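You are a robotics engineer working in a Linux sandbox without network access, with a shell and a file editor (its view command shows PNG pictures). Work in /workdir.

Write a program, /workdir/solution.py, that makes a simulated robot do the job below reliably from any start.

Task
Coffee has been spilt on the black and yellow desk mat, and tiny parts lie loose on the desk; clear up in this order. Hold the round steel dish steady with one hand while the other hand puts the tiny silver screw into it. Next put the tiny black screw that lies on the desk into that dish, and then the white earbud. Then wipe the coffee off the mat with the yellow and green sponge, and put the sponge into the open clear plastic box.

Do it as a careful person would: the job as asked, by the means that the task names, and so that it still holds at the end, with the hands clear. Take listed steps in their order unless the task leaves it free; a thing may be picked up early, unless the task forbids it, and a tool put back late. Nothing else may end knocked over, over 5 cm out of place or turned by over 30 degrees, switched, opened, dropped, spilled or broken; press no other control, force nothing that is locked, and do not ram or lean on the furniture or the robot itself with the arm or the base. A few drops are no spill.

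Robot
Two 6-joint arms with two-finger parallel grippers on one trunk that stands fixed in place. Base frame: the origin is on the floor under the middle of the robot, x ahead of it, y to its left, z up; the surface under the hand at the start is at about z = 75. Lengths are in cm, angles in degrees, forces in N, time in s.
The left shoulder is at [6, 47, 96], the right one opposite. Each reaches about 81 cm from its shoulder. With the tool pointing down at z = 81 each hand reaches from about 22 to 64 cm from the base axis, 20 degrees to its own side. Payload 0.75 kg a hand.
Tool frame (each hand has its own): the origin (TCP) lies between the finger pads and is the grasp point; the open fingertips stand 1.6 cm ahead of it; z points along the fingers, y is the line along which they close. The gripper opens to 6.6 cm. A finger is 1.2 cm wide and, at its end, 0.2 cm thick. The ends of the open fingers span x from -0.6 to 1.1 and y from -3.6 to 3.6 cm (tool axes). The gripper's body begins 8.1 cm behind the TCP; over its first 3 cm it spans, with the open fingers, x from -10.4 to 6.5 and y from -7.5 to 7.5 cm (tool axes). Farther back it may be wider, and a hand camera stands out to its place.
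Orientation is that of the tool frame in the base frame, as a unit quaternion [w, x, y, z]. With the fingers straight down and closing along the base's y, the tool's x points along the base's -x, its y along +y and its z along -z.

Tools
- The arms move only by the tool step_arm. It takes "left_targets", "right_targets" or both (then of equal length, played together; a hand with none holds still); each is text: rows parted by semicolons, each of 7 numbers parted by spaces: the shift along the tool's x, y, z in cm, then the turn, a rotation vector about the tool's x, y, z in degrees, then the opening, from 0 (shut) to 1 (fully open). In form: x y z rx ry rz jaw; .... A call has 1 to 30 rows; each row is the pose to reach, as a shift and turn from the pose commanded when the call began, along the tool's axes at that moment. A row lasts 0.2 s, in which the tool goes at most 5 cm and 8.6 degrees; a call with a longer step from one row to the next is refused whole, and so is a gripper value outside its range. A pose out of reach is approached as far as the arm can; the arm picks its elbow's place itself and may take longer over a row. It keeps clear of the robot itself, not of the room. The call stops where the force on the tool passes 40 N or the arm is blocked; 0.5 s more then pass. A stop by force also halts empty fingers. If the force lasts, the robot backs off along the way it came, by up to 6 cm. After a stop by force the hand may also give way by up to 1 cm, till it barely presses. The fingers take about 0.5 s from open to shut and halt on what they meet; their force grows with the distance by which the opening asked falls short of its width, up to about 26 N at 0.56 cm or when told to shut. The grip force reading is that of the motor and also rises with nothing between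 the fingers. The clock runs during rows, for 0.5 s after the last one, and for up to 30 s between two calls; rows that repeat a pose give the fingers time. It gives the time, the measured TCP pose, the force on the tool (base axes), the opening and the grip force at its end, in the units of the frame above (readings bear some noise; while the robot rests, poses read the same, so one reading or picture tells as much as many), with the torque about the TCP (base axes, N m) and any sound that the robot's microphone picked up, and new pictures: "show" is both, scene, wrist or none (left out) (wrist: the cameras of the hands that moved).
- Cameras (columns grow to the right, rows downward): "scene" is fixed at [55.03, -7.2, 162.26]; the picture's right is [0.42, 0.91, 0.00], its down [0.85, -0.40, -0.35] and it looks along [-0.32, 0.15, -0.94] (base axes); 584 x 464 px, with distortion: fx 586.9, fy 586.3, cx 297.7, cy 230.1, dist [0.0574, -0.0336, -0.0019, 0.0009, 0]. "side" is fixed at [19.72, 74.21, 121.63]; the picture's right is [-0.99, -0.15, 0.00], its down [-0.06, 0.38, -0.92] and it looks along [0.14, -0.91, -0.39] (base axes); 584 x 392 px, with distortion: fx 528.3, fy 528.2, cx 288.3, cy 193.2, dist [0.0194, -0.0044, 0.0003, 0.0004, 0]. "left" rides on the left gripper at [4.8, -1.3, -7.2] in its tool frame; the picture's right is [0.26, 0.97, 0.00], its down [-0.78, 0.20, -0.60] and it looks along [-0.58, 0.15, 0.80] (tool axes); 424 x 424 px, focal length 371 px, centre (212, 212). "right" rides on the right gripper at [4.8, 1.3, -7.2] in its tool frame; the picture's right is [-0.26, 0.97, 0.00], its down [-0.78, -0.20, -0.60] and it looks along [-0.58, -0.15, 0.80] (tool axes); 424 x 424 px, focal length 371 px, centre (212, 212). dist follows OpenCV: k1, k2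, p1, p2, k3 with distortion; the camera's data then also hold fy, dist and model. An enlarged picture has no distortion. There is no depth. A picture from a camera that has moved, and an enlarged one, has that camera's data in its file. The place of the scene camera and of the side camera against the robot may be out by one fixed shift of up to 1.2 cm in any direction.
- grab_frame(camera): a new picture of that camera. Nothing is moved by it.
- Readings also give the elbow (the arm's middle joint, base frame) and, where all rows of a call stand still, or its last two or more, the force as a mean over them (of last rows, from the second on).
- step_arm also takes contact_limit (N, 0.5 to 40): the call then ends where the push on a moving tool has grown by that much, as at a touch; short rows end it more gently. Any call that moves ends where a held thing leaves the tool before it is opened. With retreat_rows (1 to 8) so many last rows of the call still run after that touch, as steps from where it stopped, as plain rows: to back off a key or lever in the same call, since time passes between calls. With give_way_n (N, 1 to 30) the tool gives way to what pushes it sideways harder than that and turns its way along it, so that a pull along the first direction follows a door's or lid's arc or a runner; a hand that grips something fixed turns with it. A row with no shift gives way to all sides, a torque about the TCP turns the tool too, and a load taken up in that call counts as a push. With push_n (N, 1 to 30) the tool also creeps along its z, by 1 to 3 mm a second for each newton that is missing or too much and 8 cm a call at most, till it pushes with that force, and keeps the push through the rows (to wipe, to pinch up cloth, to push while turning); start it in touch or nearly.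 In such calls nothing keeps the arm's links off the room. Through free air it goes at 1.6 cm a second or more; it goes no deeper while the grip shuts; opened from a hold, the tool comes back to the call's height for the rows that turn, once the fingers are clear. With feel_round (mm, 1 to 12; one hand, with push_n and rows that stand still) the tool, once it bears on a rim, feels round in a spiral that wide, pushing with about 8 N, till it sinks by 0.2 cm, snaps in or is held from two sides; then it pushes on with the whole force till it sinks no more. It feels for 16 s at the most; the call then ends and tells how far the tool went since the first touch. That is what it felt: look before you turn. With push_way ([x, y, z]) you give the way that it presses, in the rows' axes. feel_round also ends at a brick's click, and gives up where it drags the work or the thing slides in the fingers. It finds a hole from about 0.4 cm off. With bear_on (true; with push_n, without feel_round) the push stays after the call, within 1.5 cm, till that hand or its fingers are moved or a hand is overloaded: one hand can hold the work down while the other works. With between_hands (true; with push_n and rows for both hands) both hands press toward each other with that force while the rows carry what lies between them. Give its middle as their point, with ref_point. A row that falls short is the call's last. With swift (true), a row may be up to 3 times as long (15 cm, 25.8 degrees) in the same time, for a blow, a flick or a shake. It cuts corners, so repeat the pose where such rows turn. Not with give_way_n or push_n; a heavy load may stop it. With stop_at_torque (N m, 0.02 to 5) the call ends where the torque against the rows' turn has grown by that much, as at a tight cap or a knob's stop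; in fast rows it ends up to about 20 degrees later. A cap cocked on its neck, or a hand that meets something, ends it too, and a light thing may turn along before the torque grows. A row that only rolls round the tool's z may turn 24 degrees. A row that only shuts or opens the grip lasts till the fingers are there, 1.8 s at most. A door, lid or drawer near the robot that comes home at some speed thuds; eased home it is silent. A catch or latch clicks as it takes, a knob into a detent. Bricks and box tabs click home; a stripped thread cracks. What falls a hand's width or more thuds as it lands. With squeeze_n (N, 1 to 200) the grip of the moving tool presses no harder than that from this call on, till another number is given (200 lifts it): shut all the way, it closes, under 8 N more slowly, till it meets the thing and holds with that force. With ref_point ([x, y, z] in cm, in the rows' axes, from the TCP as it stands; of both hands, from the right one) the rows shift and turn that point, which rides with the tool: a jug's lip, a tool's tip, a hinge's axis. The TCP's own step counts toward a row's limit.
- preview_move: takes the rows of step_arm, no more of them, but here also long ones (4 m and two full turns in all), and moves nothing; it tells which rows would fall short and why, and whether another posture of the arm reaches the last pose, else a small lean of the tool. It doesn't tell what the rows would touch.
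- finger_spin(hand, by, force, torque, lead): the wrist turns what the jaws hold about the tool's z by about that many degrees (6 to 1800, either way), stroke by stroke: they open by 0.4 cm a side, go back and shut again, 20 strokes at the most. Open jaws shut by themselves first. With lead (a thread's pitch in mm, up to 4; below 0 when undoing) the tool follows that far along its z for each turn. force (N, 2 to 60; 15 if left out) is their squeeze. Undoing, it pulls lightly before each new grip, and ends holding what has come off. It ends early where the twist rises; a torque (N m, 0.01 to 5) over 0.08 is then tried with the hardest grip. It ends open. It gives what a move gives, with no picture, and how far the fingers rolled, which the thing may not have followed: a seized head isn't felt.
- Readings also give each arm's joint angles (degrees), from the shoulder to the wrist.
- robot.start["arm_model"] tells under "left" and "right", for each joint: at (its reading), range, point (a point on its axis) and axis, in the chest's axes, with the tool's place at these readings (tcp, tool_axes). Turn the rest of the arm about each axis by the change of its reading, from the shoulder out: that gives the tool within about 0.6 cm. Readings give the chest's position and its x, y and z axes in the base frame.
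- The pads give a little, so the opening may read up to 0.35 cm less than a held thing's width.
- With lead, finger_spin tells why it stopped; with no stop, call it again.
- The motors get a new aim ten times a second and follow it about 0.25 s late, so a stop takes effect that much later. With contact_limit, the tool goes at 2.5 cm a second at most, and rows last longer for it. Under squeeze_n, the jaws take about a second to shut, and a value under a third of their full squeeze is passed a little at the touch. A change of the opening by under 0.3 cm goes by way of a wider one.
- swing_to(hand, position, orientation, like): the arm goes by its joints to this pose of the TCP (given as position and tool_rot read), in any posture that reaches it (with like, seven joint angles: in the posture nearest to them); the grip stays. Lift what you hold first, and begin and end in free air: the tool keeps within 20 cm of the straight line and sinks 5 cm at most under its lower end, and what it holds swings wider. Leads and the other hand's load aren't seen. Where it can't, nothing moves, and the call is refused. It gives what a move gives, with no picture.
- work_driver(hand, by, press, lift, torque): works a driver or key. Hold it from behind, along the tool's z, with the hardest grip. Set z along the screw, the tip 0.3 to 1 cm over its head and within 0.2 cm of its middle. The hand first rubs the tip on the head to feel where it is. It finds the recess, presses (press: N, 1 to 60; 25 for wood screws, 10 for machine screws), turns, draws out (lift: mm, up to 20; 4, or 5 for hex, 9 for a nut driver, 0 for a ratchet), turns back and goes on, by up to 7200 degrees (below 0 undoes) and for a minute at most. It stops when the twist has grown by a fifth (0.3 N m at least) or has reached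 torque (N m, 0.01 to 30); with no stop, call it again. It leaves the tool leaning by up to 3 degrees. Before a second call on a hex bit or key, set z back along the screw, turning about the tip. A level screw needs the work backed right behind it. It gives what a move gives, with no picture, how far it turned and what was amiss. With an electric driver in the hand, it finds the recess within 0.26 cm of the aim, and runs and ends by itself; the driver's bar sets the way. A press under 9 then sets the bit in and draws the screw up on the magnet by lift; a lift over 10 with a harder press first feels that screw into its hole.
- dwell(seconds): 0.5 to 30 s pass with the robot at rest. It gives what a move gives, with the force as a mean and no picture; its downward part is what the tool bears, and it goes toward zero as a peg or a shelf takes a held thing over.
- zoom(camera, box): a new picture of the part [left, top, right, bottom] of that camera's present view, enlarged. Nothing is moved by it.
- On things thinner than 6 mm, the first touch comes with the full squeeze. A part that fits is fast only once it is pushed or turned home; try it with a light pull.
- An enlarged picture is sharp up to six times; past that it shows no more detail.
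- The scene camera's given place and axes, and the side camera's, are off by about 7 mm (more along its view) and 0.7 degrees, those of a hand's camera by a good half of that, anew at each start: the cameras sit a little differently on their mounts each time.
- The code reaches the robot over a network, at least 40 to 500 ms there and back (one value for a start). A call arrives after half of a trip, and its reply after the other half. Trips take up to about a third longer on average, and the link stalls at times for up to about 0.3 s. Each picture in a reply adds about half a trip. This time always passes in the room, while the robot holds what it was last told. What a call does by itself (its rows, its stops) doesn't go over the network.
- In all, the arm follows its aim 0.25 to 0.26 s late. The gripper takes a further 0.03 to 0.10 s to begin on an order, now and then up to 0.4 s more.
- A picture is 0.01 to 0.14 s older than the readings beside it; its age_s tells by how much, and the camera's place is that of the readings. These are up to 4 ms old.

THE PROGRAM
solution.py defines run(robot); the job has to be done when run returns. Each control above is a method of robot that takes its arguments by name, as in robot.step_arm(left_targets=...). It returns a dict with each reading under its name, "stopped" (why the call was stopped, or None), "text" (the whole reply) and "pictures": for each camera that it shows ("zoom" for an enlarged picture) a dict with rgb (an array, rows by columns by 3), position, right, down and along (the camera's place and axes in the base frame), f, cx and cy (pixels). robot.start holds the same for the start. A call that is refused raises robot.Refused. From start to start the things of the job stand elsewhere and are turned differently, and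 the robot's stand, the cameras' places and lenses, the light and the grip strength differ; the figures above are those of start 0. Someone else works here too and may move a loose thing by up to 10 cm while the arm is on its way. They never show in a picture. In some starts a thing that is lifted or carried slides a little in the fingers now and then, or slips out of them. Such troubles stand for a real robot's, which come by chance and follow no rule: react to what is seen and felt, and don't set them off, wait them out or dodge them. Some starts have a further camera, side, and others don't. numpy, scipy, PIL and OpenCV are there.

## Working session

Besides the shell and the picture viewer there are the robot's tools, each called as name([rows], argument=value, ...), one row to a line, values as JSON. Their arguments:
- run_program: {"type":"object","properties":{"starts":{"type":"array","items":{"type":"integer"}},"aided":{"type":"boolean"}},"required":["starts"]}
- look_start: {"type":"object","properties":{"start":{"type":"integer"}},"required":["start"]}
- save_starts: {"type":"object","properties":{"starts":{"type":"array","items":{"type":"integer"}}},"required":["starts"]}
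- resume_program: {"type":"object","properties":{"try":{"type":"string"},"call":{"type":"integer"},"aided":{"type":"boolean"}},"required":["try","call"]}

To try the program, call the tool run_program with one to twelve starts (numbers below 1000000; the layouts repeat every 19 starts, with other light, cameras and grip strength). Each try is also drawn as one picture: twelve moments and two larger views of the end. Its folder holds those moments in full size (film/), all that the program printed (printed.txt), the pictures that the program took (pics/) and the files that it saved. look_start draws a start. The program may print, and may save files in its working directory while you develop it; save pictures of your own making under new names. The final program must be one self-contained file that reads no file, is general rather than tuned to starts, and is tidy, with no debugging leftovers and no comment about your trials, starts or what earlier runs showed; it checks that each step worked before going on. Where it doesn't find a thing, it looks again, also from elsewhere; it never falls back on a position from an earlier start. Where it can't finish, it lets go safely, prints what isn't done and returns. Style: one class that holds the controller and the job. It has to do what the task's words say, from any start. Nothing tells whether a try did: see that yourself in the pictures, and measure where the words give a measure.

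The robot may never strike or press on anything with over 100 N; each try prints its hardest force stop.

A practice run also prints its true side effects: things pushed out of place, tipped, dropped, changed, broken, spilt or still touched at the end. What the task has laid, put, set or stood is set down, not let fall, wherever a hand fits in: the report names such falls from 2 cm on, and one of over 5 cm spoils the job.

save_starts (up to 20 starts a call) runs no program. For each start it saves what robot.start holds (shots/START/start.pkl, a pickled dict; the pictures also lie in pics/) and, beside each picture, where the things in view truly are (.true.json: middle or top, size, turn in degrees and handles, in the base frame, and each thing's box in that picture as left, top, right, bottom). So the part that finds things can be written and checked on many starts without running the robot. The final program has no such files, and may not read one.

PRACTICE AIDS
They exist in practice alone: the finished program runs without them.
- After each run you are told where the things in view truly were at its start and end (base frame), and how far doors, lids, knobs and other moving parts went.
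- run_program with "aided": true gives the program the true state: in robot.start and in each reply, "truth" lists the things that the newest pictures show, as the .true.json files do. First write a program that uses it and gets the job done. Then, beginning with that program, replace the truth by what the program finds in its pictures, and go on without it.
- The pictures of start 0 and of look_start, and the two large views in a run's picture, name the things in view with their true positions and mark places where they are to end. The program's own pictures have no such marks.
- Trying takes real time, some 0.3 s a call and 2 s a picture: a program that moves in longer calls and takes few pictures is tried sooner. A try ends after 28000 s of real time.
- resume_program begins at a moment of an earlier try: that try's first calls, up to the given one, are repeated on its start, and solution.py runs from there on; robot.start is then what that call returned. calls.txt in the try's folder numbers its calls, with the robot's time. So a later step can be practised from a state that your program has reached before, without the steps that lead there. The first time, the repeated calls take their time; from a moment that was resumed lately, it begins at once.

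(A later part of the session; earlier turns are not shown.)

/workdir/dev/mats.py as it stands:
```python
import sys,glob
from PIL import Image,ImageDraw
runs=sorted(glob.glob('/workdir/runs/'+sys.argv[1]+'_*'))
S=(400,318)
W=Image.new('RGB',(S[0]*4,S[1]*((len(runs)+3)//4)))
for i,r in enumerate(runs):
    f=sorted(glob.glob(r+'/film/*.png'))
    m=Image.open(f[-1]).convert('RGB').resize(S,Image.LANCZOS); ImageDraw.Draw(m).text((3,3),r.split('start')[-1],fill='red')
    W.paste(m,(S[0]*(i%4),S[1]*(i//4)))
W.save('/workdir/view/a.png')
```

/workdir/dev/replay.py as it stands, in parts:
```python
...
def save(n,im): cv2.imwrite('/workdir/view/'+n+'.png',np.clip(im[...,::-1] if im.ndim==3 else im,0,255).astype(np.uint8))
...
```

View /workdir/view/a.png

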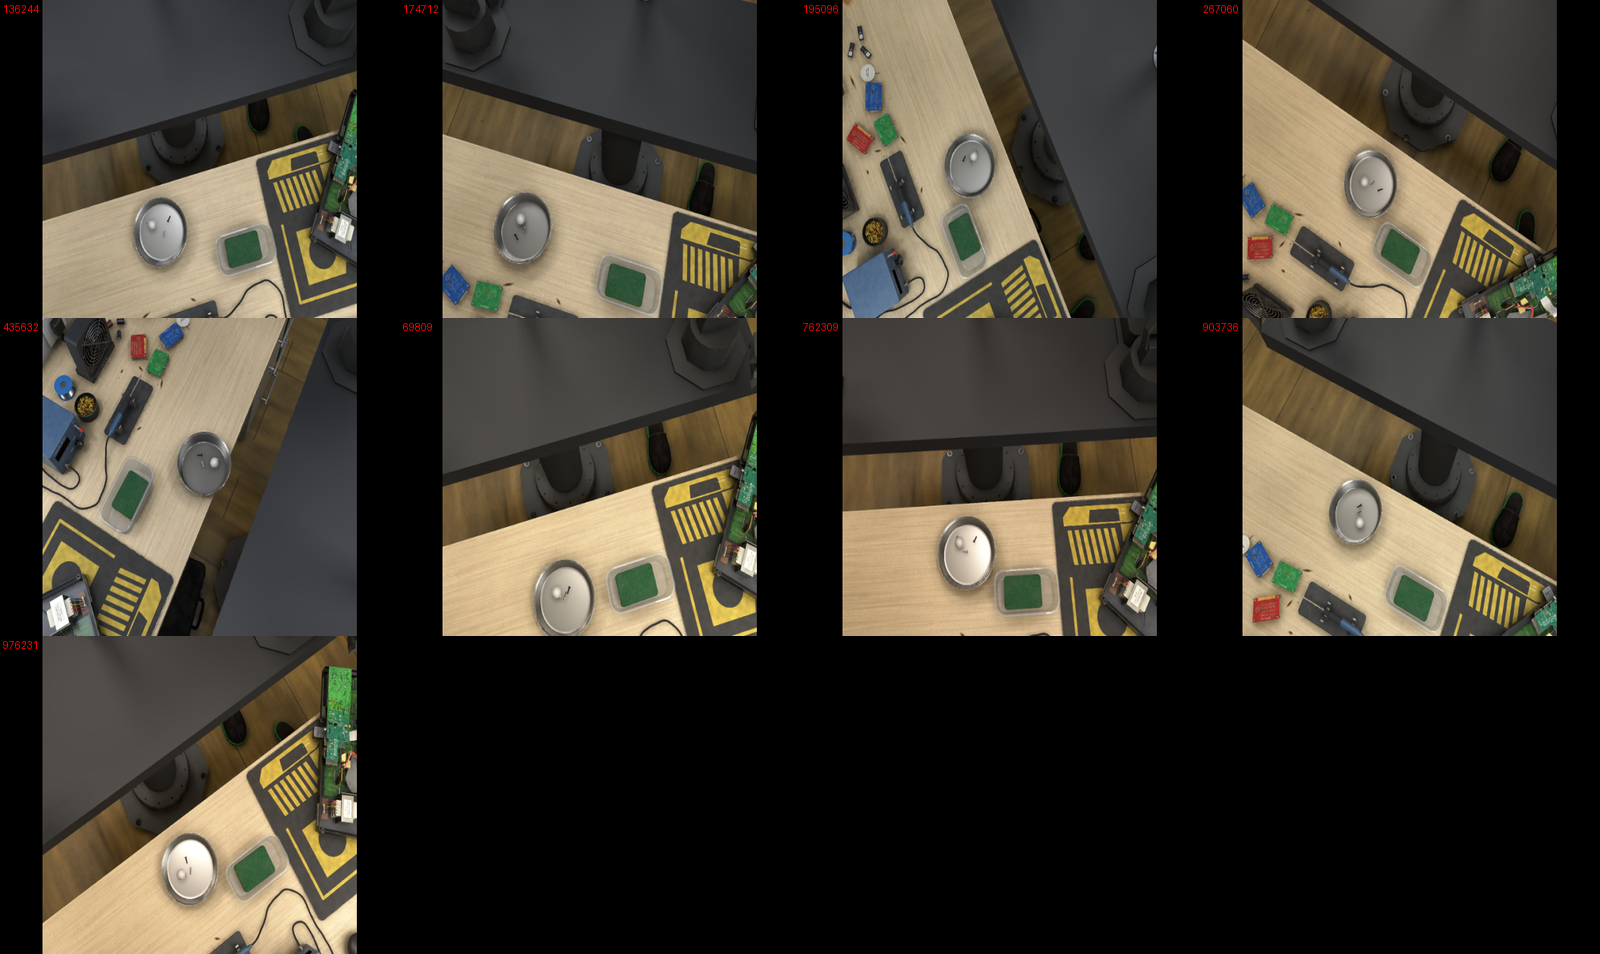

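run_program(starts=[529719,187519,663535,914855,837399,885668,496232,522202,854693,876312])

```text
start 529719: the program ran to its end; ended at 379 s after 168 calls; force stops 0; side effects: none; picture: runs/052_start529719/film.png
truly, at the start (base frame, cm): steel parts dish middle [41.0, -4.0, 77.1], turned -90.0 degrees; case screw middle [33.2, 5.5, 75.3], turned -43.0 degrees; parts dish top [41.0, -4.0, 76.4], turned -90.0 degrees; case screw middle [43.1, 7.8, 75.3], turned 28.0 degrees; earbud middle [33.2, -16.2, 76.1], turned 139.0 degrees; sponge middle [34.8, 13.7, 76.6]; screw tub top [50.0, 11.0, 75.4], turned -90.0 degrees; parts box middle [50.0, 11.0, 78.0], turned -90.0 degrees; video adapter cover middle [34.3, 42.9, 77.6], turned -37.0 degrees; opened home computer middle [45.3, 51.0, 78.9], turned -37.0 degrees; soldering iron middle [62.2, -7.8, 78.8], turned -90.0 degrees; iron stand middle [62.2, -8.3, 77.3], turned -90.0 degrees; circuit board middle [60.6, -23.2, 76.0], turned -86.0 degrees; soldering station switch middle [68.7, 4.6, 82.0], turned to -0.0 degrees (shut 0.0, open 44.0); temperature dial middle [68.8, 6.6, 78.1], turned to 0.0 degrees (shut 0.0, open 270.0); iron cord middle [69.7, 15.1, 75.5]
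truly, at the end (base frame, cm): steel parts dish middle [41.0, -4.1, 77.1], turned -90.0 degrees; case screw middle [41.4, -4.4, 76.7], turned -41.0 degrees; parts dish top [41.0, -4.1, 76.4], turned -90.0 degrees; case screw middle [40.7, -0.7, 76.7], turned 120.0 degrees; earbud middle [39.1, -5.9, 77.5], turned 108.0 degrees; sponge middle [49.9, 10.5, 77.0]; screw tub top [50.0, 11.0, 75.4], turned -90.0 degrees; video adapter cover middle [34.3, 42.9, 77.6], turned -37.0 degrees; opened home computer middle [45.3, 51.0, 78.9], turned -37.0 degrees; desk mat middle [49.9, 65.0, 75.1], turned -90.0 degrees; memory chip middle [57.9, -48.9, 75.3], turned -102.0 degrees; memory chip middle [58.4, -43.8, 75.3], turned -66.0 degrees; solder wick middle [59.4, -38.6, 75.4], turned -115.0 degrees; memory chip middle [62.2, -46.2, 75.3], turned -128.0 degrees
truly, parts that move: soldering station switch turns from 0 (shut) to 44 (open) degrees: -0 at the start, -0 to -0 on the way, -0 at the end; temperature dial turns from 0 (shut) to 270 (open) degrees: 0 at the start, 0 to 0 on the way, 0 at the end; right key slides from 0 (shut) to 4 (open) mm: -0 at the start, -0 to -0 on the way, -0 at the end; down key slides from 0 (shut) to 4 (open) mm: -0 at the start, -0 to -0 on the way, -0 at the end; left key slides from 0 (shut) to 4 (open) mm: -0 at the start, -0 to -0 on the way, -0 at the end; second ctrl key slides from 0 (shut) to 4 (open) mm: -0 at the start, -0 to -0 on the way, -0 at the end
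The desk is cleared.

start 187519: the program ran to its end; ended at 366 s after 167 calls; force stops 0; side effects: none; picture: runs/052_start187519/film.png
truly, at the start (base frame, cm): steel parts dish middle [41.0, -4.0, 77.1], turned -90.0 degrees; case screw middle [31.4, 3.6, 75.3], turned -51.0 degrees; parts dish top [41.0, -4.0, 76.4], turned -90.0 degrees; case screw middle [43.3, 5.8, 75.3], turned -31.0 degrees; earbud middle [39.6, -19.0, 76.1], turned 117.0 degrees; sponge middle [35.0, 13.1, 76.6]; screw tub top [50.0, 11.0, 75.4], turned -90.0 degrees; video adapter cover middle [34.3, 42.9, 77.6], turned -37.0 degrees; parts box middle [50.0, 11.0, 78.0], turned -90.0 degrees; soldering iron middle [62.2, -7.8, 78.8], turned -90.0 degrees; iron stand middle [62.2, -8.2, 77.3], turned -90.0 degrees; opened home computer middle [45.3, 51.0, 78.9], turned -37.0 degrees; circuit board middle [60.6, -23.2, 76.0], turned -86.0 degrees; soldering station switch middle [68.7, 4.6, 82.0], turned to -0.0 degrees (shut 0.0, open 44.0); circuit board middle [60.6, -32.2, 76.0], turned -114.0 degrees; temperature dial middle [68.8, 6.6, 78.1], turned to 0.0 degrees (shut 0.0, open 270.0)
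truly, at the end (base frame, cm): steel parts dish middle [40.7, -4.1, 77.1], turned -88.0 degrees; case screw middle [41.7, -4.4, 76.7], turned -39.0 degrees; parts dish top [40.7, -4.1, 76.4], turned -88.0 degrees; case screw middle [41.2, -1.6, 76.7], turned -60.0 degrees; earbud middle [39.1, -5.9, 77.5], turned 117.0 degrees; sponge middle [50.0, 10.2, 77.0]; screw tub top [50.0, 11.0, 75.4], turned -90.0 degrees; video adapter cover middle [34.3, 42.9, 77.6], turned -37.0 degrees; opened home computer middle [45.3, 51.0, 78.9], turned -37.0 degrees; desk mat middle [49.9, 65.0, 75.1], turned -90.0 degrees; memory chip middle [57.9, -48.9, 75.3], turned -102.0 degrees; memory chip middle [58.4, -43.8, 75.3], turned -66.0 degrees; solder wick middle [59.5, -38.5, 75.4], turned -115.0 degrees; memory chip middle [62.2, -46.2, 75.3], turned -128.0 degrees
truly, parts that move: soldering station switch turns from 0 (shut) to 44 (open) degrees: -0 at the start, -0 to -0 on the way, -0 at the end; temperature dial turns from 0 (shut) to 270 (open) degrees: 0 at the start, 0 to 0 on the way, 0 at the end; right key slides from 0 (shut) to 4 (open) mm: -0 at the start, -0 to -0 on the way, -0 at the end; down key slides from 0 (shut) to 4 (open) mm: -0 at the start, -0 to -0 on the way, -0 at the end; left key slides from 0 (shut) to 4 (open) mm: -0 at the start, -0 to -0 on the way, -0 at the end
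The desk is cleared.

start 663535: the program ran to its end; ended at 413 s after 167 calls; force stops 0; side effects: none; picture: runs/052_start663535/film.png
truly, at the start (base frame, cm): steel parts dish middle [46.0, -9.0, 77.1], turned -90.0 degrees; case screw middle [36.3, -9.9, 75.3], turned 143.0 degrees; parts dish top [46.0, -9.0, 76.4], turned -90.0 degrees; case screw middle [43.8, 1.9, 75.3], turned 76.0 degrees; earbud middle [49.2, -35.2, 76.1], turned -88.0 degrees; sponge middle [43.2, 8.1, 76.6]; screw tub top [55.0, 6.0, 75.4], turned -90.0 degrees; parts box middle [55.0, 6.0, 78.0], turned -90.0 degrees
truly, at the end (base frame, cm): steel parts dish middle [46.2, -9.1, 77.1], turned -92.0 degrees; case screw middle [45.4, -8.6, 76.7], turned 146.0 degrees; parts dish top [46.2, -9.1, 76.4], turned -92.0 degrees; case screw middle [48.1, -10.6, 76.7], turned 46.0 degrees; earbud middle [44.0, -10.9, 77.5], turned -58.0 degrees; sponge middle [55.0, 5.2, 77.0]; screw tub top [55.0, 6.0, 75.4], turned -90.0 degrees; desk mat middle [54.9, 60.0, 75.1], turned -90.0 degrees; memory chip middle [62.9, -53.9, 75.3], turned -102.0 degrees; memory chip middle [63.4, -48.8, 75.3], turned -66.0 degrees
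truly, parts that move: right key slides from 0 (shut) to 4 (open) mm: -0 at the start, -0 to -0 on the way, -0 at the end; down key slides from 0 (shut) to 4 (open) mm: -0 at the start, -0 to -0 on the way, -0 at the end; left key slides from 0 (shut) to 4 (open) mm: -0 at the start, -0 to -0 on the way, -0 at the end; second ctrl key slides from 0 (shut) to 4 (open) mm: -0 at the start, -0 to -0 on the way, -0 at the end; end key slides from 0 (shut) to 4 (open) mm: -0 at the start, -0 to -0 on the way, -0 at the end; soldering station switch turns from 0 (shut) to 44 (open) degrees: -0 at the start, -0 to -0 on the way, -0 at the end; temperature dial turns from 0 (shut) to 270 (open) degrees: 0 at the start, 0 to 0 on the way, 0 at the end; eraser timer dial turns from 0 (shut) to 270 (open) degrees: 0 at the start, 0 to 0 on the way, 0 at the end
The desk is cleared.

start 914855: the program ran to its end; ended at 395 s after 168 calls; force stops 0; side effects: none; picture: runs/052_start914855/film.png
truly, at the start (base frame, cm): steel parts dish middle [45.6, -8.4, 77.1], turned -106.0 degrees; case screw middle [36.7, 10.9, 75.3], turned -149.0 degrees; parts dish top [45.6, -8.4, 76.4], turned -106.0 degrees; case screw middle [43.2, 11.6, 75.3], turned 24.0 degrees; earbud middle [32.1, -13.3, 76.1], turned 22.0 degrees; sponge middle [38.9, 19.6, 76.6]; screw tub top [50.0, 16.0, 75.4], turned -90.0 degrees; parts box middle [50.0, 16.0, 78.0], turned -90.0 degrees; soldering iron middle [62.2, -2.8, 78.8], turned -90.0 degrees; circuit board middle [60.6, -18.2, 76.0], turned -86.0 degrees; iron stand middle [62.2, -3.3, 77.3], turned -90.0 degrees; video adapter cover middle [34.3, 47.9, 77.6], turned -37.0 degrees; circuit board middle [60.6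, -27.2, 76.0], turned -114.0 degrees; opened home computer middle [45.3, 56.0, 78.9], turned -37.0 degrees; circuit board middle [68.4, -19.6, 76.0], turned -59.0 degrees; soldering station switch middle [68.7, 9.6, 82.0], turned to -0.0 degrees (shut 0.0, open 44.0)
truly, at the end (base frame, cm): steel parts dish middle [45.4, -8.5, 77.1], turned -103.0 degrees; case screw middle [45.2, -7.9, 76.7], turned 145.0 degrees; parts dish top [45.4, -8.5, 76.4], turned -103.0 degrees; case screw middle [43.6, -8.9, 76.7], turned -51.0 degrees; earbud middle [47.6, -6.8, 77.5], turned 83.0 degrees; sponge middle [50.0, 15.3, 77.0]; screw tub top [50.0, 16.0, 75.4], turned -90.0 degrees; video adapter cover middle [34.3, 47.9, 77.6], turned -37.0 degrees; opened home computer middle [45.3, 56.0, 78.9], turned -37.0 degrees; memory chip middle [57.9, -43.9, 75.3], turned -102.0 degrees; memory chip middle [58.4, -38.8, 75.3], turned -66.0 degrees; desk mat middle [49.9, 70.0, 75.1], turned -90.0 degrees; memory chip middle [62.2, -41.2, 75.3], turned -128.0 degrees; solder wick middle [59.4, -33.6, 75.4], turned -115.0 degrees; copy socket lever middle [66.7, -55.4, 80.4], turned to 0.0 degrees (shut 0.0, open 80.0)
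truly, parts that move: soldering station switch turns from 0 (shut) to 44 (open) degrees: -0 at the start, -0 to -0 on the way, -0 at the end; temperature dial turns from 0 (shut) to 270 (open) degrees: 0 at the start, 0 to 0 on the way, 0 at the end; right key slides from 0 (shut) to 4 (open) mm: -0 at the start, -0 to -0 on the way, -0 at the end; left key slides from 0 (shut) to 4 (open) mm: -0 at the start, -0 to -0 on the way, -0 at the end; second ctrl key slides from 0 (shut) to 4 (open) mm: -0 at the start, -0 to -0 on the way, -0 at the end; fn key slides from 0 (shut) to 4 (open) mm: -0 at the start, -0 to -0 on the way, -0 at the end; copy socket lever turns from 0 (shut) to 80 (open) degrees: 0 at the start, 0 to 0 on the way, 0 at the end
The desk is cleared.

start 837399: the program ran to its end; ended at 408 s after 169 calls; force stops 0; side effects: none; picture: runs/052_start837399/film.png
truly, at the start (base frame, cm): steel parts dish middle [46.0, 1.0, 77.1], turned -90.0 degrees; case screw middle [35.8, 7.3, 75.3], turned -40.0 degrees; parts dish top [46.0, 1.0, 76.4], turned -90.0 degrees; case screw middle [35.7, 4.8, 75.3], turned -11.0 degrees; earbud middle [37.5, -11.5, 76.1], turned -120.0 degrees; sponge middle [43.4, 19.4, 76.6]; screw tub top [55.0, 16.0, 75.4], turned -90.0 degrees; parts box middle [55.0, 16.0, 78.0], turned -90.0 degrees; video adapter cover middle [39.3, 47.9, 77.6], turned -37.0 degrees; opened home computer middle [50.3, 56.0, 78.9], turned -37.0 degrees; soldering iron middle [67.2, -2.8, 78.8], turned -90.0 degrees; circuit board middle [65.6, -18.2, 76.0], turned -86.0 degrees; iron stand middle [67.2, -3.3, 77.3], turned -90.0 degrees; soldering station switch middle [73.7, 9.6, 82.0], turned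 to -0.0 degrees (shut 0.0, open 44.0); circuit board middle [65.6, -27.2, 76.0], turned -114.0 degrees
truly, at the end (base frame, cm): steel parts dish middle [46.0, 0.9, 77.1], turned -90.0 degrees; case screw middle [46.4, 0.4, 76.7], turned -41.0 degrees; parts dish top [46.0, 0.9, 76.4], turned -90.0 degrees; case screw middle [43.6, 0.7, 76.7], turned -43.0 degrees; earbud middle [46.3, -1.3, 77.5], turned -89.0 degrees; sponge middle [54.9, 16.0, 77.0]; screw tub top [54.9, 16.0, 75.4], turned -90.0 degrees; video adapter cover middle [39.3, 47.9, 77.6], turned -37.0 degrees; opened home computer middle [50.3, 56.0, 78.9], turned -37.0 degrees; memory chip middle [62.9, -43.9, 75.3], turned -102.0 degrees; memory chip middle [63.4, -38.8, 75.3], turned -66.0 degrees; desk mat middle [54.9, 70.0, 75.1], turned -90.0 degrees
truly, parts that move: soldering station switch turns from 0 (shut) to 44 (open) degrees: -0 at the start, -0 to -0 on the way, -0 at the end; temperature dial turns from 0 (shut) to 270 (open) degrees: 0 at the start, 0 to 0 on the way, 0 at the end; right key slides from 0 (shut) to 4 (open) mm: -0 at the start, -0 to -0 on the way, -0 at the end; down key slides from 0 (shut) to 4 (open) mm: -0 at the start, -0 to -0 on the way, -0 at the end; left key slides from 0 (shut) to 4 (open) mm: -0 at the start, -0 to -0 on the way, -0 at the end; second ctrl key slides from 0 (shut) to 4 (open) mm: -0 at the start, -0 to -0 on the way, -0 at the end; end key slides from 0 (shut) to 4 (open) mm: -0 at the start, -0 to -0 on the way, -0 at the end
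The desk is cleared.

start 885668: the program ran to its end; ended at 394 s after 167 calls; force stops 0; side effects: none; picture: runs/052_start885668/film.png
truly, at the start (base frame, cm): steel parts dish middle [41.0, -4.0, 77.1], turned -90.0 degrees; case screw middle [31.7, 4.6, 75.3], turned -114.0 degrees; parts dish top [41.0, -4.0, 76.4], turned -90.0 degrees; case screw middle [38.4, 5.6, 75.3], turned -122.0 degrees; earbud middle [37.6, -14.8, 76.1], turned 36.0 degrees; sponge middle [39.2, 13.9, 76.6]; screw tub top [50.0, 11.0, 75.4], turned -90.0 degrees; parts box middle [50.0, 11.0, 78.0], turned -90.0 degrees; video adapter cover middle [34.3, 42.9, 77.6], turned -37.0 degrees; soldering iron middle [62.2, -7.8, 78.8], turned -90.0 degrees
truly, at the end (base frame, cm): steel parts dish middle [41.1, -4.0, 77.1], turned -90.0 degrees; case screw middle [41.6, -4.4, 76.7], turned -48.0 degrees; parts dish top [41.1, -4.0, 76.4], turned -90.0 degrees; case screw middle [40.0, -2.6, 76.7], turned 164.0 degrees; earbud middle [40.7, -7.3, 77.5], turned -2.0 degrees; sponge middle [50.1, 10.4, 77.0]; screw tub top [50.0, 10.8, 75.4], turned -90.0 degrees; video adapter cover middle [34.3, 42.9, 77.6], turned -37.0 degrees; opened home computer middle [45.3, 51.0, 78.9], turned -37.0 degrees; desk mat middle [49.9, 65.0, 75.1], turned -90.0 degrees; memory chip middle [57.9, -48.9, 75.3], turned -102.0 degrees; memory chip middle [58.4, -43.8, 75.3], turned -66.0 degrees; solder wick middle [59.4, -38.6, 75.4], turned -115.0 degrees; memory chip middle [62.2, -46.2, 75.3], turned -128.0 degrees; circuit board middle [60.6, -32.2, 76.0], turned -114.0 degrees
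truly, parts that move: soldering station switch turns from 0 (shut) to 44 (open) degrees: -0 at the start, -0 to -0 on the way, -0 at the end; right key slides from 0 (shut) to 4 (open) mm: -0 at the start, -0 to -0 on the way, -0 at the end; down key slides from 0 (shut) to 4 (open) mm: -0 at the start, -0 to -0 on the way, -0 at the end; temperature dial turns from 0 (shut) to 270 (open) degrees: 0 at the start, 0 to 0 on the way, 0 at the end; left key slides from 0 (shut) to 4 (open) mm: -0 at the start, -0 to -0 on the way, -0 at the end; fan rotor turns from 0 (shut) to 360 (open) degrees: 0 at the start, 0 to 0 on the way, 0 at the end; second ctrl key slides from 0 (shut) to 4 (open) mm: -0 at the start, -0 to -0 on the way, -0 at the end; end key slides from 0 (shut) to 4 (open) mm: -0 at the start, -0 to -0 on the way, -0 at the end
The desk is cleared.

start 496232: the program ran to its end; ended at 614 s after 237 calls; force stops 0; side effects: none; picture: runs/052_start496232/film.png
truly, at the start (base frame, cm): steel parts dish middle [41.0, -4.0, 77.1], turned -90.0 degrees; case screw middle [38.5, 6.8, 75.3], turned 74.0 degrees; parts dish top [41.0, -4.0, 76.4], turned -90.0 degrees; case screw middle [42.1, 5.8, 75.3], turned -83.0 degrees; earbud middle [51.5, -14.3, 76.1], turned 85.0 degrees; sponge middle [34.0, 15.2, 76.6]; screw tub top [49.5, 12.2, 75.4], turned 0.0 degrees; parts box middle [49.5, 12.2, 78.0], turned 0.0 degrees; video adapter cover middle [34.3, 42.9, 77.6], turned -37.0 degrees; opened home computer middle [45.3, 51.0, 78.9], turned -37.0 degrees; soldering iron middle [62.2, -7.8, 78.8], turned -90.0 degrees; circuit board middle [60.6, -23.2, 76.0], turned -86.0 degrees; iron stand middle [62.2, -8.3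, 77.3], turned -90.0 degrees; soldering station switch middle [68.7, 4.6, 82.0], turned to -0.0 degrees (shut 0.0, open 44.0); temperature dial middle [68.8, 6.6, 78.1], turned to 0.0 degrees (shut 0.0, open 270.0); iron cord middle [69.7, 15.1, 75.5]
truly, at the end (base frame, cm): steel parts dish middle [40.4, -13.2, 77.1], turned -97.0 degrees; case screw middle [39.7, -12.9, 76.7], turned 76.0 degrees; parts dish top [40.4, -13.2, 76.4], turned -97.0 degrees; case screw middle [41.6, -12.9, 76.7], turned -99.0 degrees; earbud middle [38.6, -15.3, 77.5], turned 144.0 degrees; sponge middle [48.9, 12.4, 77.0]; screw tub top [49.5, 12.4, 75.4], turned -2.0 degrees; video adapter cover middle [34.3, 42.9, 77.6], turned -37.0 degrees; opened home computer middle [45.3, 51.0, 78.9], turned -37.0 degrees; desk mat middle [49.9, 65.0, 75.1], turned -90.0 degrees; memory chip middle [57.9, -48.9, 75.3], turned -102.0 degrees; memory chip middle [58.4, -43.8, 75.3], turned -66.0 degrees; solder wick middle [59.4, -38.6, 75.4], turned -115.0 degrees; memory chip middle [62.2, -46.2, 75.3], turned -128.0 degrees; circuit board middle [60.6, -32.2, 76.0], turned -114.0 degrees
truly, parts that move: soldering station switch turns from 0 (shut) to 44 (open) degrees: -0 at the start, -0 to -0 on the way, -0 at the end; temperature dial turns from 0 (shut) to 270 (open) degrees: 0 at the start, 0 to 0 on the way, 0 at the end; right key slides from 0 (shut) to 4 (open) mm: -0 at the start, -0 to -0 on the way, -0 at the end; down key slides from 0 (shut) to 4 (open) mm: -0 at the start, -0 to -0 on the way, -0 at the end; left key slides from 0 (shut) to 4 (open) mm: -0 at the start, -0 to -0 on the way, -0 at the end; fume fan switch turns from 0 (shut) to 44 (open) degrees: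 -0 at the start, -0 to -0 on the way, -0 at the end; fan rotor turns from 0 (shut) to 360 (open) degrees: 0 at the start, 0 to 0 on the way, 0 at the end
Setback: the fingers missed the rim of the dish
The desk is cleared.

start 522202: the program ran to its end; ended at 426 s after 170 calls; force stops 0; side effects: none; picture: runs/052_start522202/film.png
truly, at the start (base frame, cm): steel parts dish middle [39.4, -7.8, 77.1], turned 160.0 degrees; case screw middle [38.7, 6.8, 75.3], turned 47.0 degrees; parts dish top [39.4, -7.8, 76.4], turned 160.0 degrees; earbud middle [38.2, -20.1, 76.1], turned -75.0 degrees; sponge middle [37.3, 14.7, 76.6]; screw tub top [50.0, 11.0, 75.4], turned -90.0 degrees; parts box middle [50.0, 11.0, 78.0], turned -90.0 degrees; soldering iron middle [62.2, -7.8, 78.8], turned -90.0 degrees; circuit board middle [60.6, -23.2, 76.0], turned -86.0 degrees; iron stand middle [62.2, -8.2, 77.3], turned -90.0 degrees; video adapter cover middle [34.3, 42.9, 77.6], turned -37.0 degrees; circuit board middle [60.6, -32.2, 76.0], turned -114.0 degrees; soldering station switch middle [68.7, 4.6, 82.0], turned to -0.0 degrees (shut 0.0, open 44.0); opened home computer middle [45.3, 51.0, 78.9], turned -37.0 degrees; circuit board middle [68.4, -24.6, 76.0], turned -59.0 degrees; solder wick middle [59.5, -38.5, 75.4], turned -115.0 degrees
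truly, at the end (base frame, cm): steel parts dish middle [40.0, -7.9, 77.1], turned 154.0 degrees; case screw middle [38.9, -7.3, 76.7], turned 141.0 degrees; parts dish top [40.0, -7.9, 76.4], turned 154.0 degrees; case screw middle [37.5, -10.5, 76.7], turned -131.0 degrees; earbud middle [41.8, -6.1, 77.5], turned -76.0 degrees; sponge middle [50.0, 10.2, 77.0]; screw tub top [50.0, 11.0, 75.4], turned -90.0 degrees; video adapter cover middle [34.3, 42.9, 77.6], turned -37.0 degrees; opened home computer middle [45.3, 51.0, 78.9], turned -37.0 degrees; desk mat middle [49.9, 65.0, 75.1], turned -90.0 degrees; memory chip middle [57.9, -48.9, 75.3], turned -102.0 degrees; memory chip middle [58.4, -43.8, 75.3], turned -66.0 degrees; solder wick middle [59.5, -38.5, 75.4], turned -115.0 degrees; memory chip middle [62.2, -46.2, 75.3], turned -128.0 degrees
truly, parts that move: soldering station switch turns from 0 (shut) to 44 (open) degrees: -0 at the start, -0 to -0 on the way, -0 at the end; right key slides from 0 (shut) to 4 (open) mm: -0 at the start, -0 to -0 on the way, -0 at the end; down key slides from 0 (shut) to 4 (open) mm: -0 at the start, -0 to -0 on the way, -0 at the end; temperature dial turns from 0 (shut) to 270 (open) degrees: 0 at the start, 0 to 0 on the way, 0 at the end; left key slides from 0 (shut) to 4 (open) mm: -0 at the start, -0 to -0 on the way, -0 at the end; end key slides from 0 (shut) to 4 (open) mm: -0 at the start, -0 to -0 on the way, -0 at the end
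The desk is cleared.

start 854693: the program ran to its end; ended at 577 s after 229 calls; force stops 0; side effects: none; picture: runs/052_start854693/film.png
truly, at the start (base frame, cm): steel parts dish middle [37.6, -4.4, 77.1], turned -110.0 degrees; case screw middle [31.6, 10.7, 75.3], turned -83.0 degrees; parts dish top [37.6, -4.4, 76.4], turned -110.0 degrees; case screw middle [40.5, 13.6, 75.3], turned 147.0 degrees; earbud middle [51.7, -13.8, 76.1], turned -177.0 degrees; sponge middle [36.0, 20.0, 76.6]; screw tub top [50.0, 16.0, 75.4], turned -90.0 degrees; soldering iron middle [62.2, -2.8, 78.8], turned -90.0 degrees; parts box middle [50.0, 16.0, 78.0], turned -90.0 degrees; circuit board middle [60.6, -18.2, 76.0], turned -86.0 degrees; iron stand middle [62.2, -3.2, 77.3], turned -90.0 degrees; video adapter cover middle [34.3, 47.9, 77.6], turned -37.0 degrees; circuit board middle [60.6, -27.2, 76.0], turned -114.0 degrees; soldering station switch middle [68.7, 9.6, 82.0], turned to -0.0 degrees (shut 0.0, open 44.0); circuit board middle [68.4, -19.6, 76.0], turned -59.0 degrees; solder wick middle [59.5, -33.5, 75.4], turned -115.0 degrees
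truly, at the end (base frame, cm): steel parts dish middle [43.9, -4.0, 77.1], turned -107.0 degrees; case screw middle [44.3, -4.4, 76.7], turned -60.0 degrees; parts dish top [43.9, -4.0, 76.4], turned -107.0 degrees; case screw middle [41.3, -1.9, 76.6], turned 149.0 degrees; earbud middle [42.3, -5.6, 77.5], turned -123.0 degrees; sponge middle [50.0, 15.3, 77.0]; screw tub top [50.0, 16.0, 75.4], turned -90.0 degrees; video adapter cover middle [34.3, 47.9, 77.6], turned -37.0 degrees; opened home computer middle [45.3, 56.0, 78.9], turned -37.0 degrees; memory chip middle [57.9, -43.9, 75.3], turned -102.0 degrees; memory chip middle [58.4, -38.8, 75.3], turned -66.0 degrees; desk mat middle [49.9, 70.0, 75.1], turned -90.0 degrees; memory chip middle [62.2, -41.2, 75.3], turned -128.0 degrees; solder wick middle [59.5, -33.5, 75.4], turned -115.0 degrees
truly, parts that move: soldering station switch turns from 0 (shut) to 44 (open) degrees: -0 at the start, -0 to -0 on the way, -0 at the end; temperature dial turns from 0 (shut) to 270 (open) degrees: 0 at the start, 0 to 0 on the way, 0 at the end; right key slides from 0 (shut) to 4 (open) mm: -0 at the start, -0 to -0 on the way, -0 at the end; down key slides from 0 (shut) to 4 (open) mm: -0 at the start, -0 to -0 on the way, -0 at the end; left key slides from 0 (shut) to 4 (open) mm: -0 at the start, -0 to -0 on the way, -0 at the end; second ctrl key slides from 0 (shut) to 4 (open) mm: -0 at the start, -0 to -0 on the way, -0 at the end; end key slides from 0 (shut) to 4 (open) mm: -0 at the start, -0 to -0 on the way, -0 at the end
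Setback: the dish has been moved
The desk is cleared.

start 876312: the program ran to its end; ended at 582 s after 237 calls; force stops 0; side effects: none; picture: runs/052_start876312/film.png
truly, at the start (base frame, cm): steel parts dish middle [41.0, -4.0, 77.1], turned -90.0 degrees; case screw middle [39.7, 8.5, 75.3], turned 59.0 degrees; parts dish top [41.0, -4.0, 76.4], turned -90.0 degrees; case screw middle [32.3, 6.0, 75.3], turned -5.0 degrees; earbud middle [34.9, -26.7, 76.1], turned 64.0 degrees; sponge middle [38.9, 15.2, 76.6]; screw tub top [50.0, 11.0, 75.4], turned -90.0 degrees; parts box middle [50.0, 11.0, 78.0], turned -90.0 degrees; video adapter cover middle [34.3, 42.9, 77.6], turned -37.0 degrees
truly, at the end (base frame, cm): steel parts dish middle [40.9, -4.0, 77.1], turned -89.0 degrees; case screw middle [41.0, -3.4, 76.7], turned 47.0 degrees; parts dish top [40.9, -4.0, 76.4], turned -89.0 degrees; case screw middle [40.0, -2.9, 76.7], turned -35.0 degrees; earbud middle [39.1, -5.8, 77.5], turned 69.0 degrees; sponge middle [50.1, 10.6, 77.0]; screw tub top [50.0, 11.0, 75.4], turned -90.0 degrees; video adapter cover middle [34.3, 42.9, 77.6], turned -37.0 degrees; opened home computer middle [45.3, 51.0, 78.9], turned -37.0 degrees; desk mat middle [49.9, 65.0, 75.1], turned -90.0 degrees; memory chip middle [57.9, -48.9, 75.3], turned -102.0 degrees; memory chip middle [58.4, -43.8, 75.3], turned -66.0 degrees; solder wick middle [59.4, -38.6, 75.4], turned -115.0 degrees; memory chip middle [62.2, -46.2, 75.3], turned -128.0 degrees; circuit board middle [60.6, -32.2, 76.0], turned -114.0 degrees
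truly, parts that move: soldering station switch turns from 0 (shut) to 44 (open) degrees: -0 at the start, -0 to -0 on the way, -0 at the end; right key slides from 0 (shut) to 4 (open) mm: -0 at the start, -0 to -0 on the way, -0 at the end; down key slides from 0 (shut) to 4 (open) mm: -0 at the start, -0 to -0 on the way, -0 at the end; temperature dial turns from 0 (shut) to 270 (open) degrees: 0 at the start, 0 to 0 on the way, 0 at the end; left key slides from 0 (shut) to 4 (open) mm: -0 at the start, -0 to -0 on the way, -0 at the end
Setback: the fingers missed the earbud
The desk is cleared.
```

```bash
cd /workdir/dev; python3 mats.py 052; cmp ../solution.py ../cache/final_051.py && echo same
```

```text
same
```

View /workdir/view/a.png

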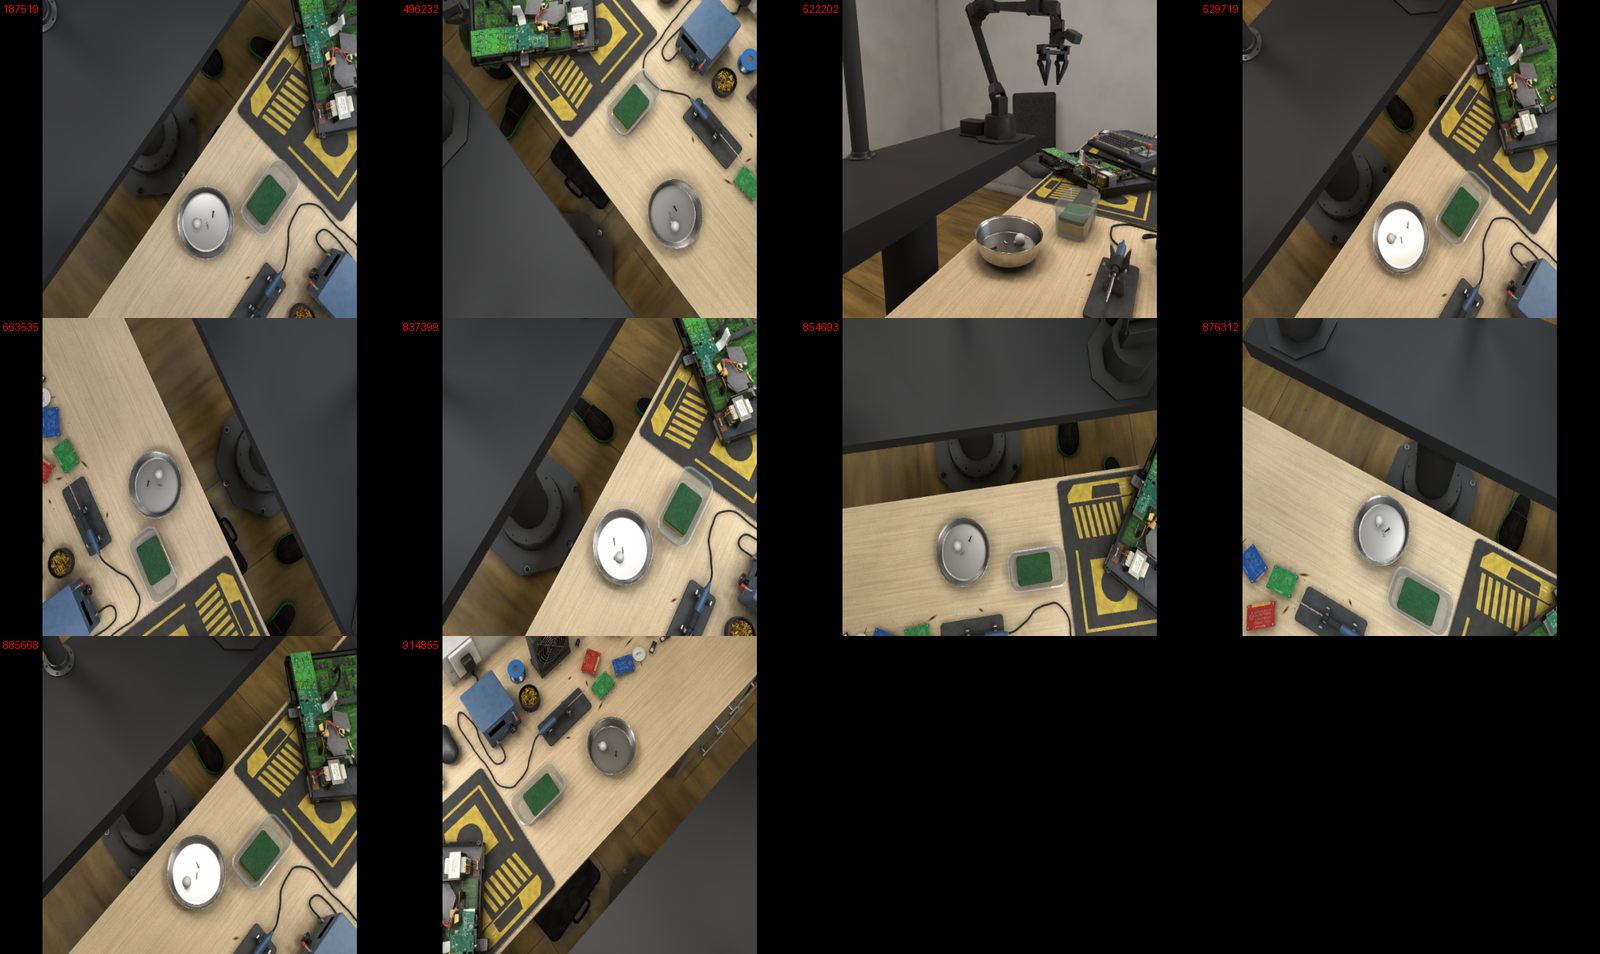

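```bash
cd /workdir; python3 - <<'E'
import glob
from PIL import Image,ImageDraw
W=Image.new('RGB',(1200,480))
for i,s in enumerate(('051_start976231','052_start876312')):
    f=sorted(glob.glob(f'runs/{s}/pics/*.png')); z=['zoom' in x for x in f]
    k=next(n for n in range(30,len(f)-16) if not any(z[n:n+16]))
    before=[x for x in f[:k] if 'zoom' in x]; e=next(n for n in range(k,len(f)) if z[n]); e2=next(n for n in range(e,len(f)) if not z[n])
    for j,x in enumerate((before[-3],f[k+1],f[e2-3],f[e2+1])):
        m=Image.open(x).convert('RGB'); m.thumbnail((300,240),Image.LANCZOS); ImageDraw.Draw(m).text((3,3),x.split('start')[-1],fill='red'); W.paste(m,(300*j,240*i))
W.save('view/b.png')
E
cmp solution.py cache/final_051.py && python3 -m py_compile solution.py && echo final ok; rm -rf __pycache__
```

```text
final ok
```

View /workdir/view/b.png

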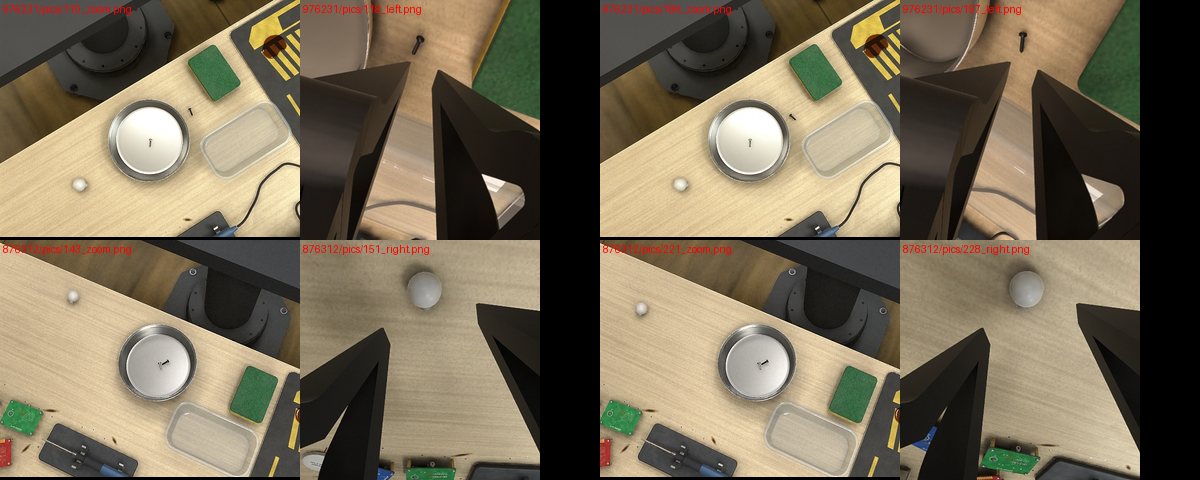

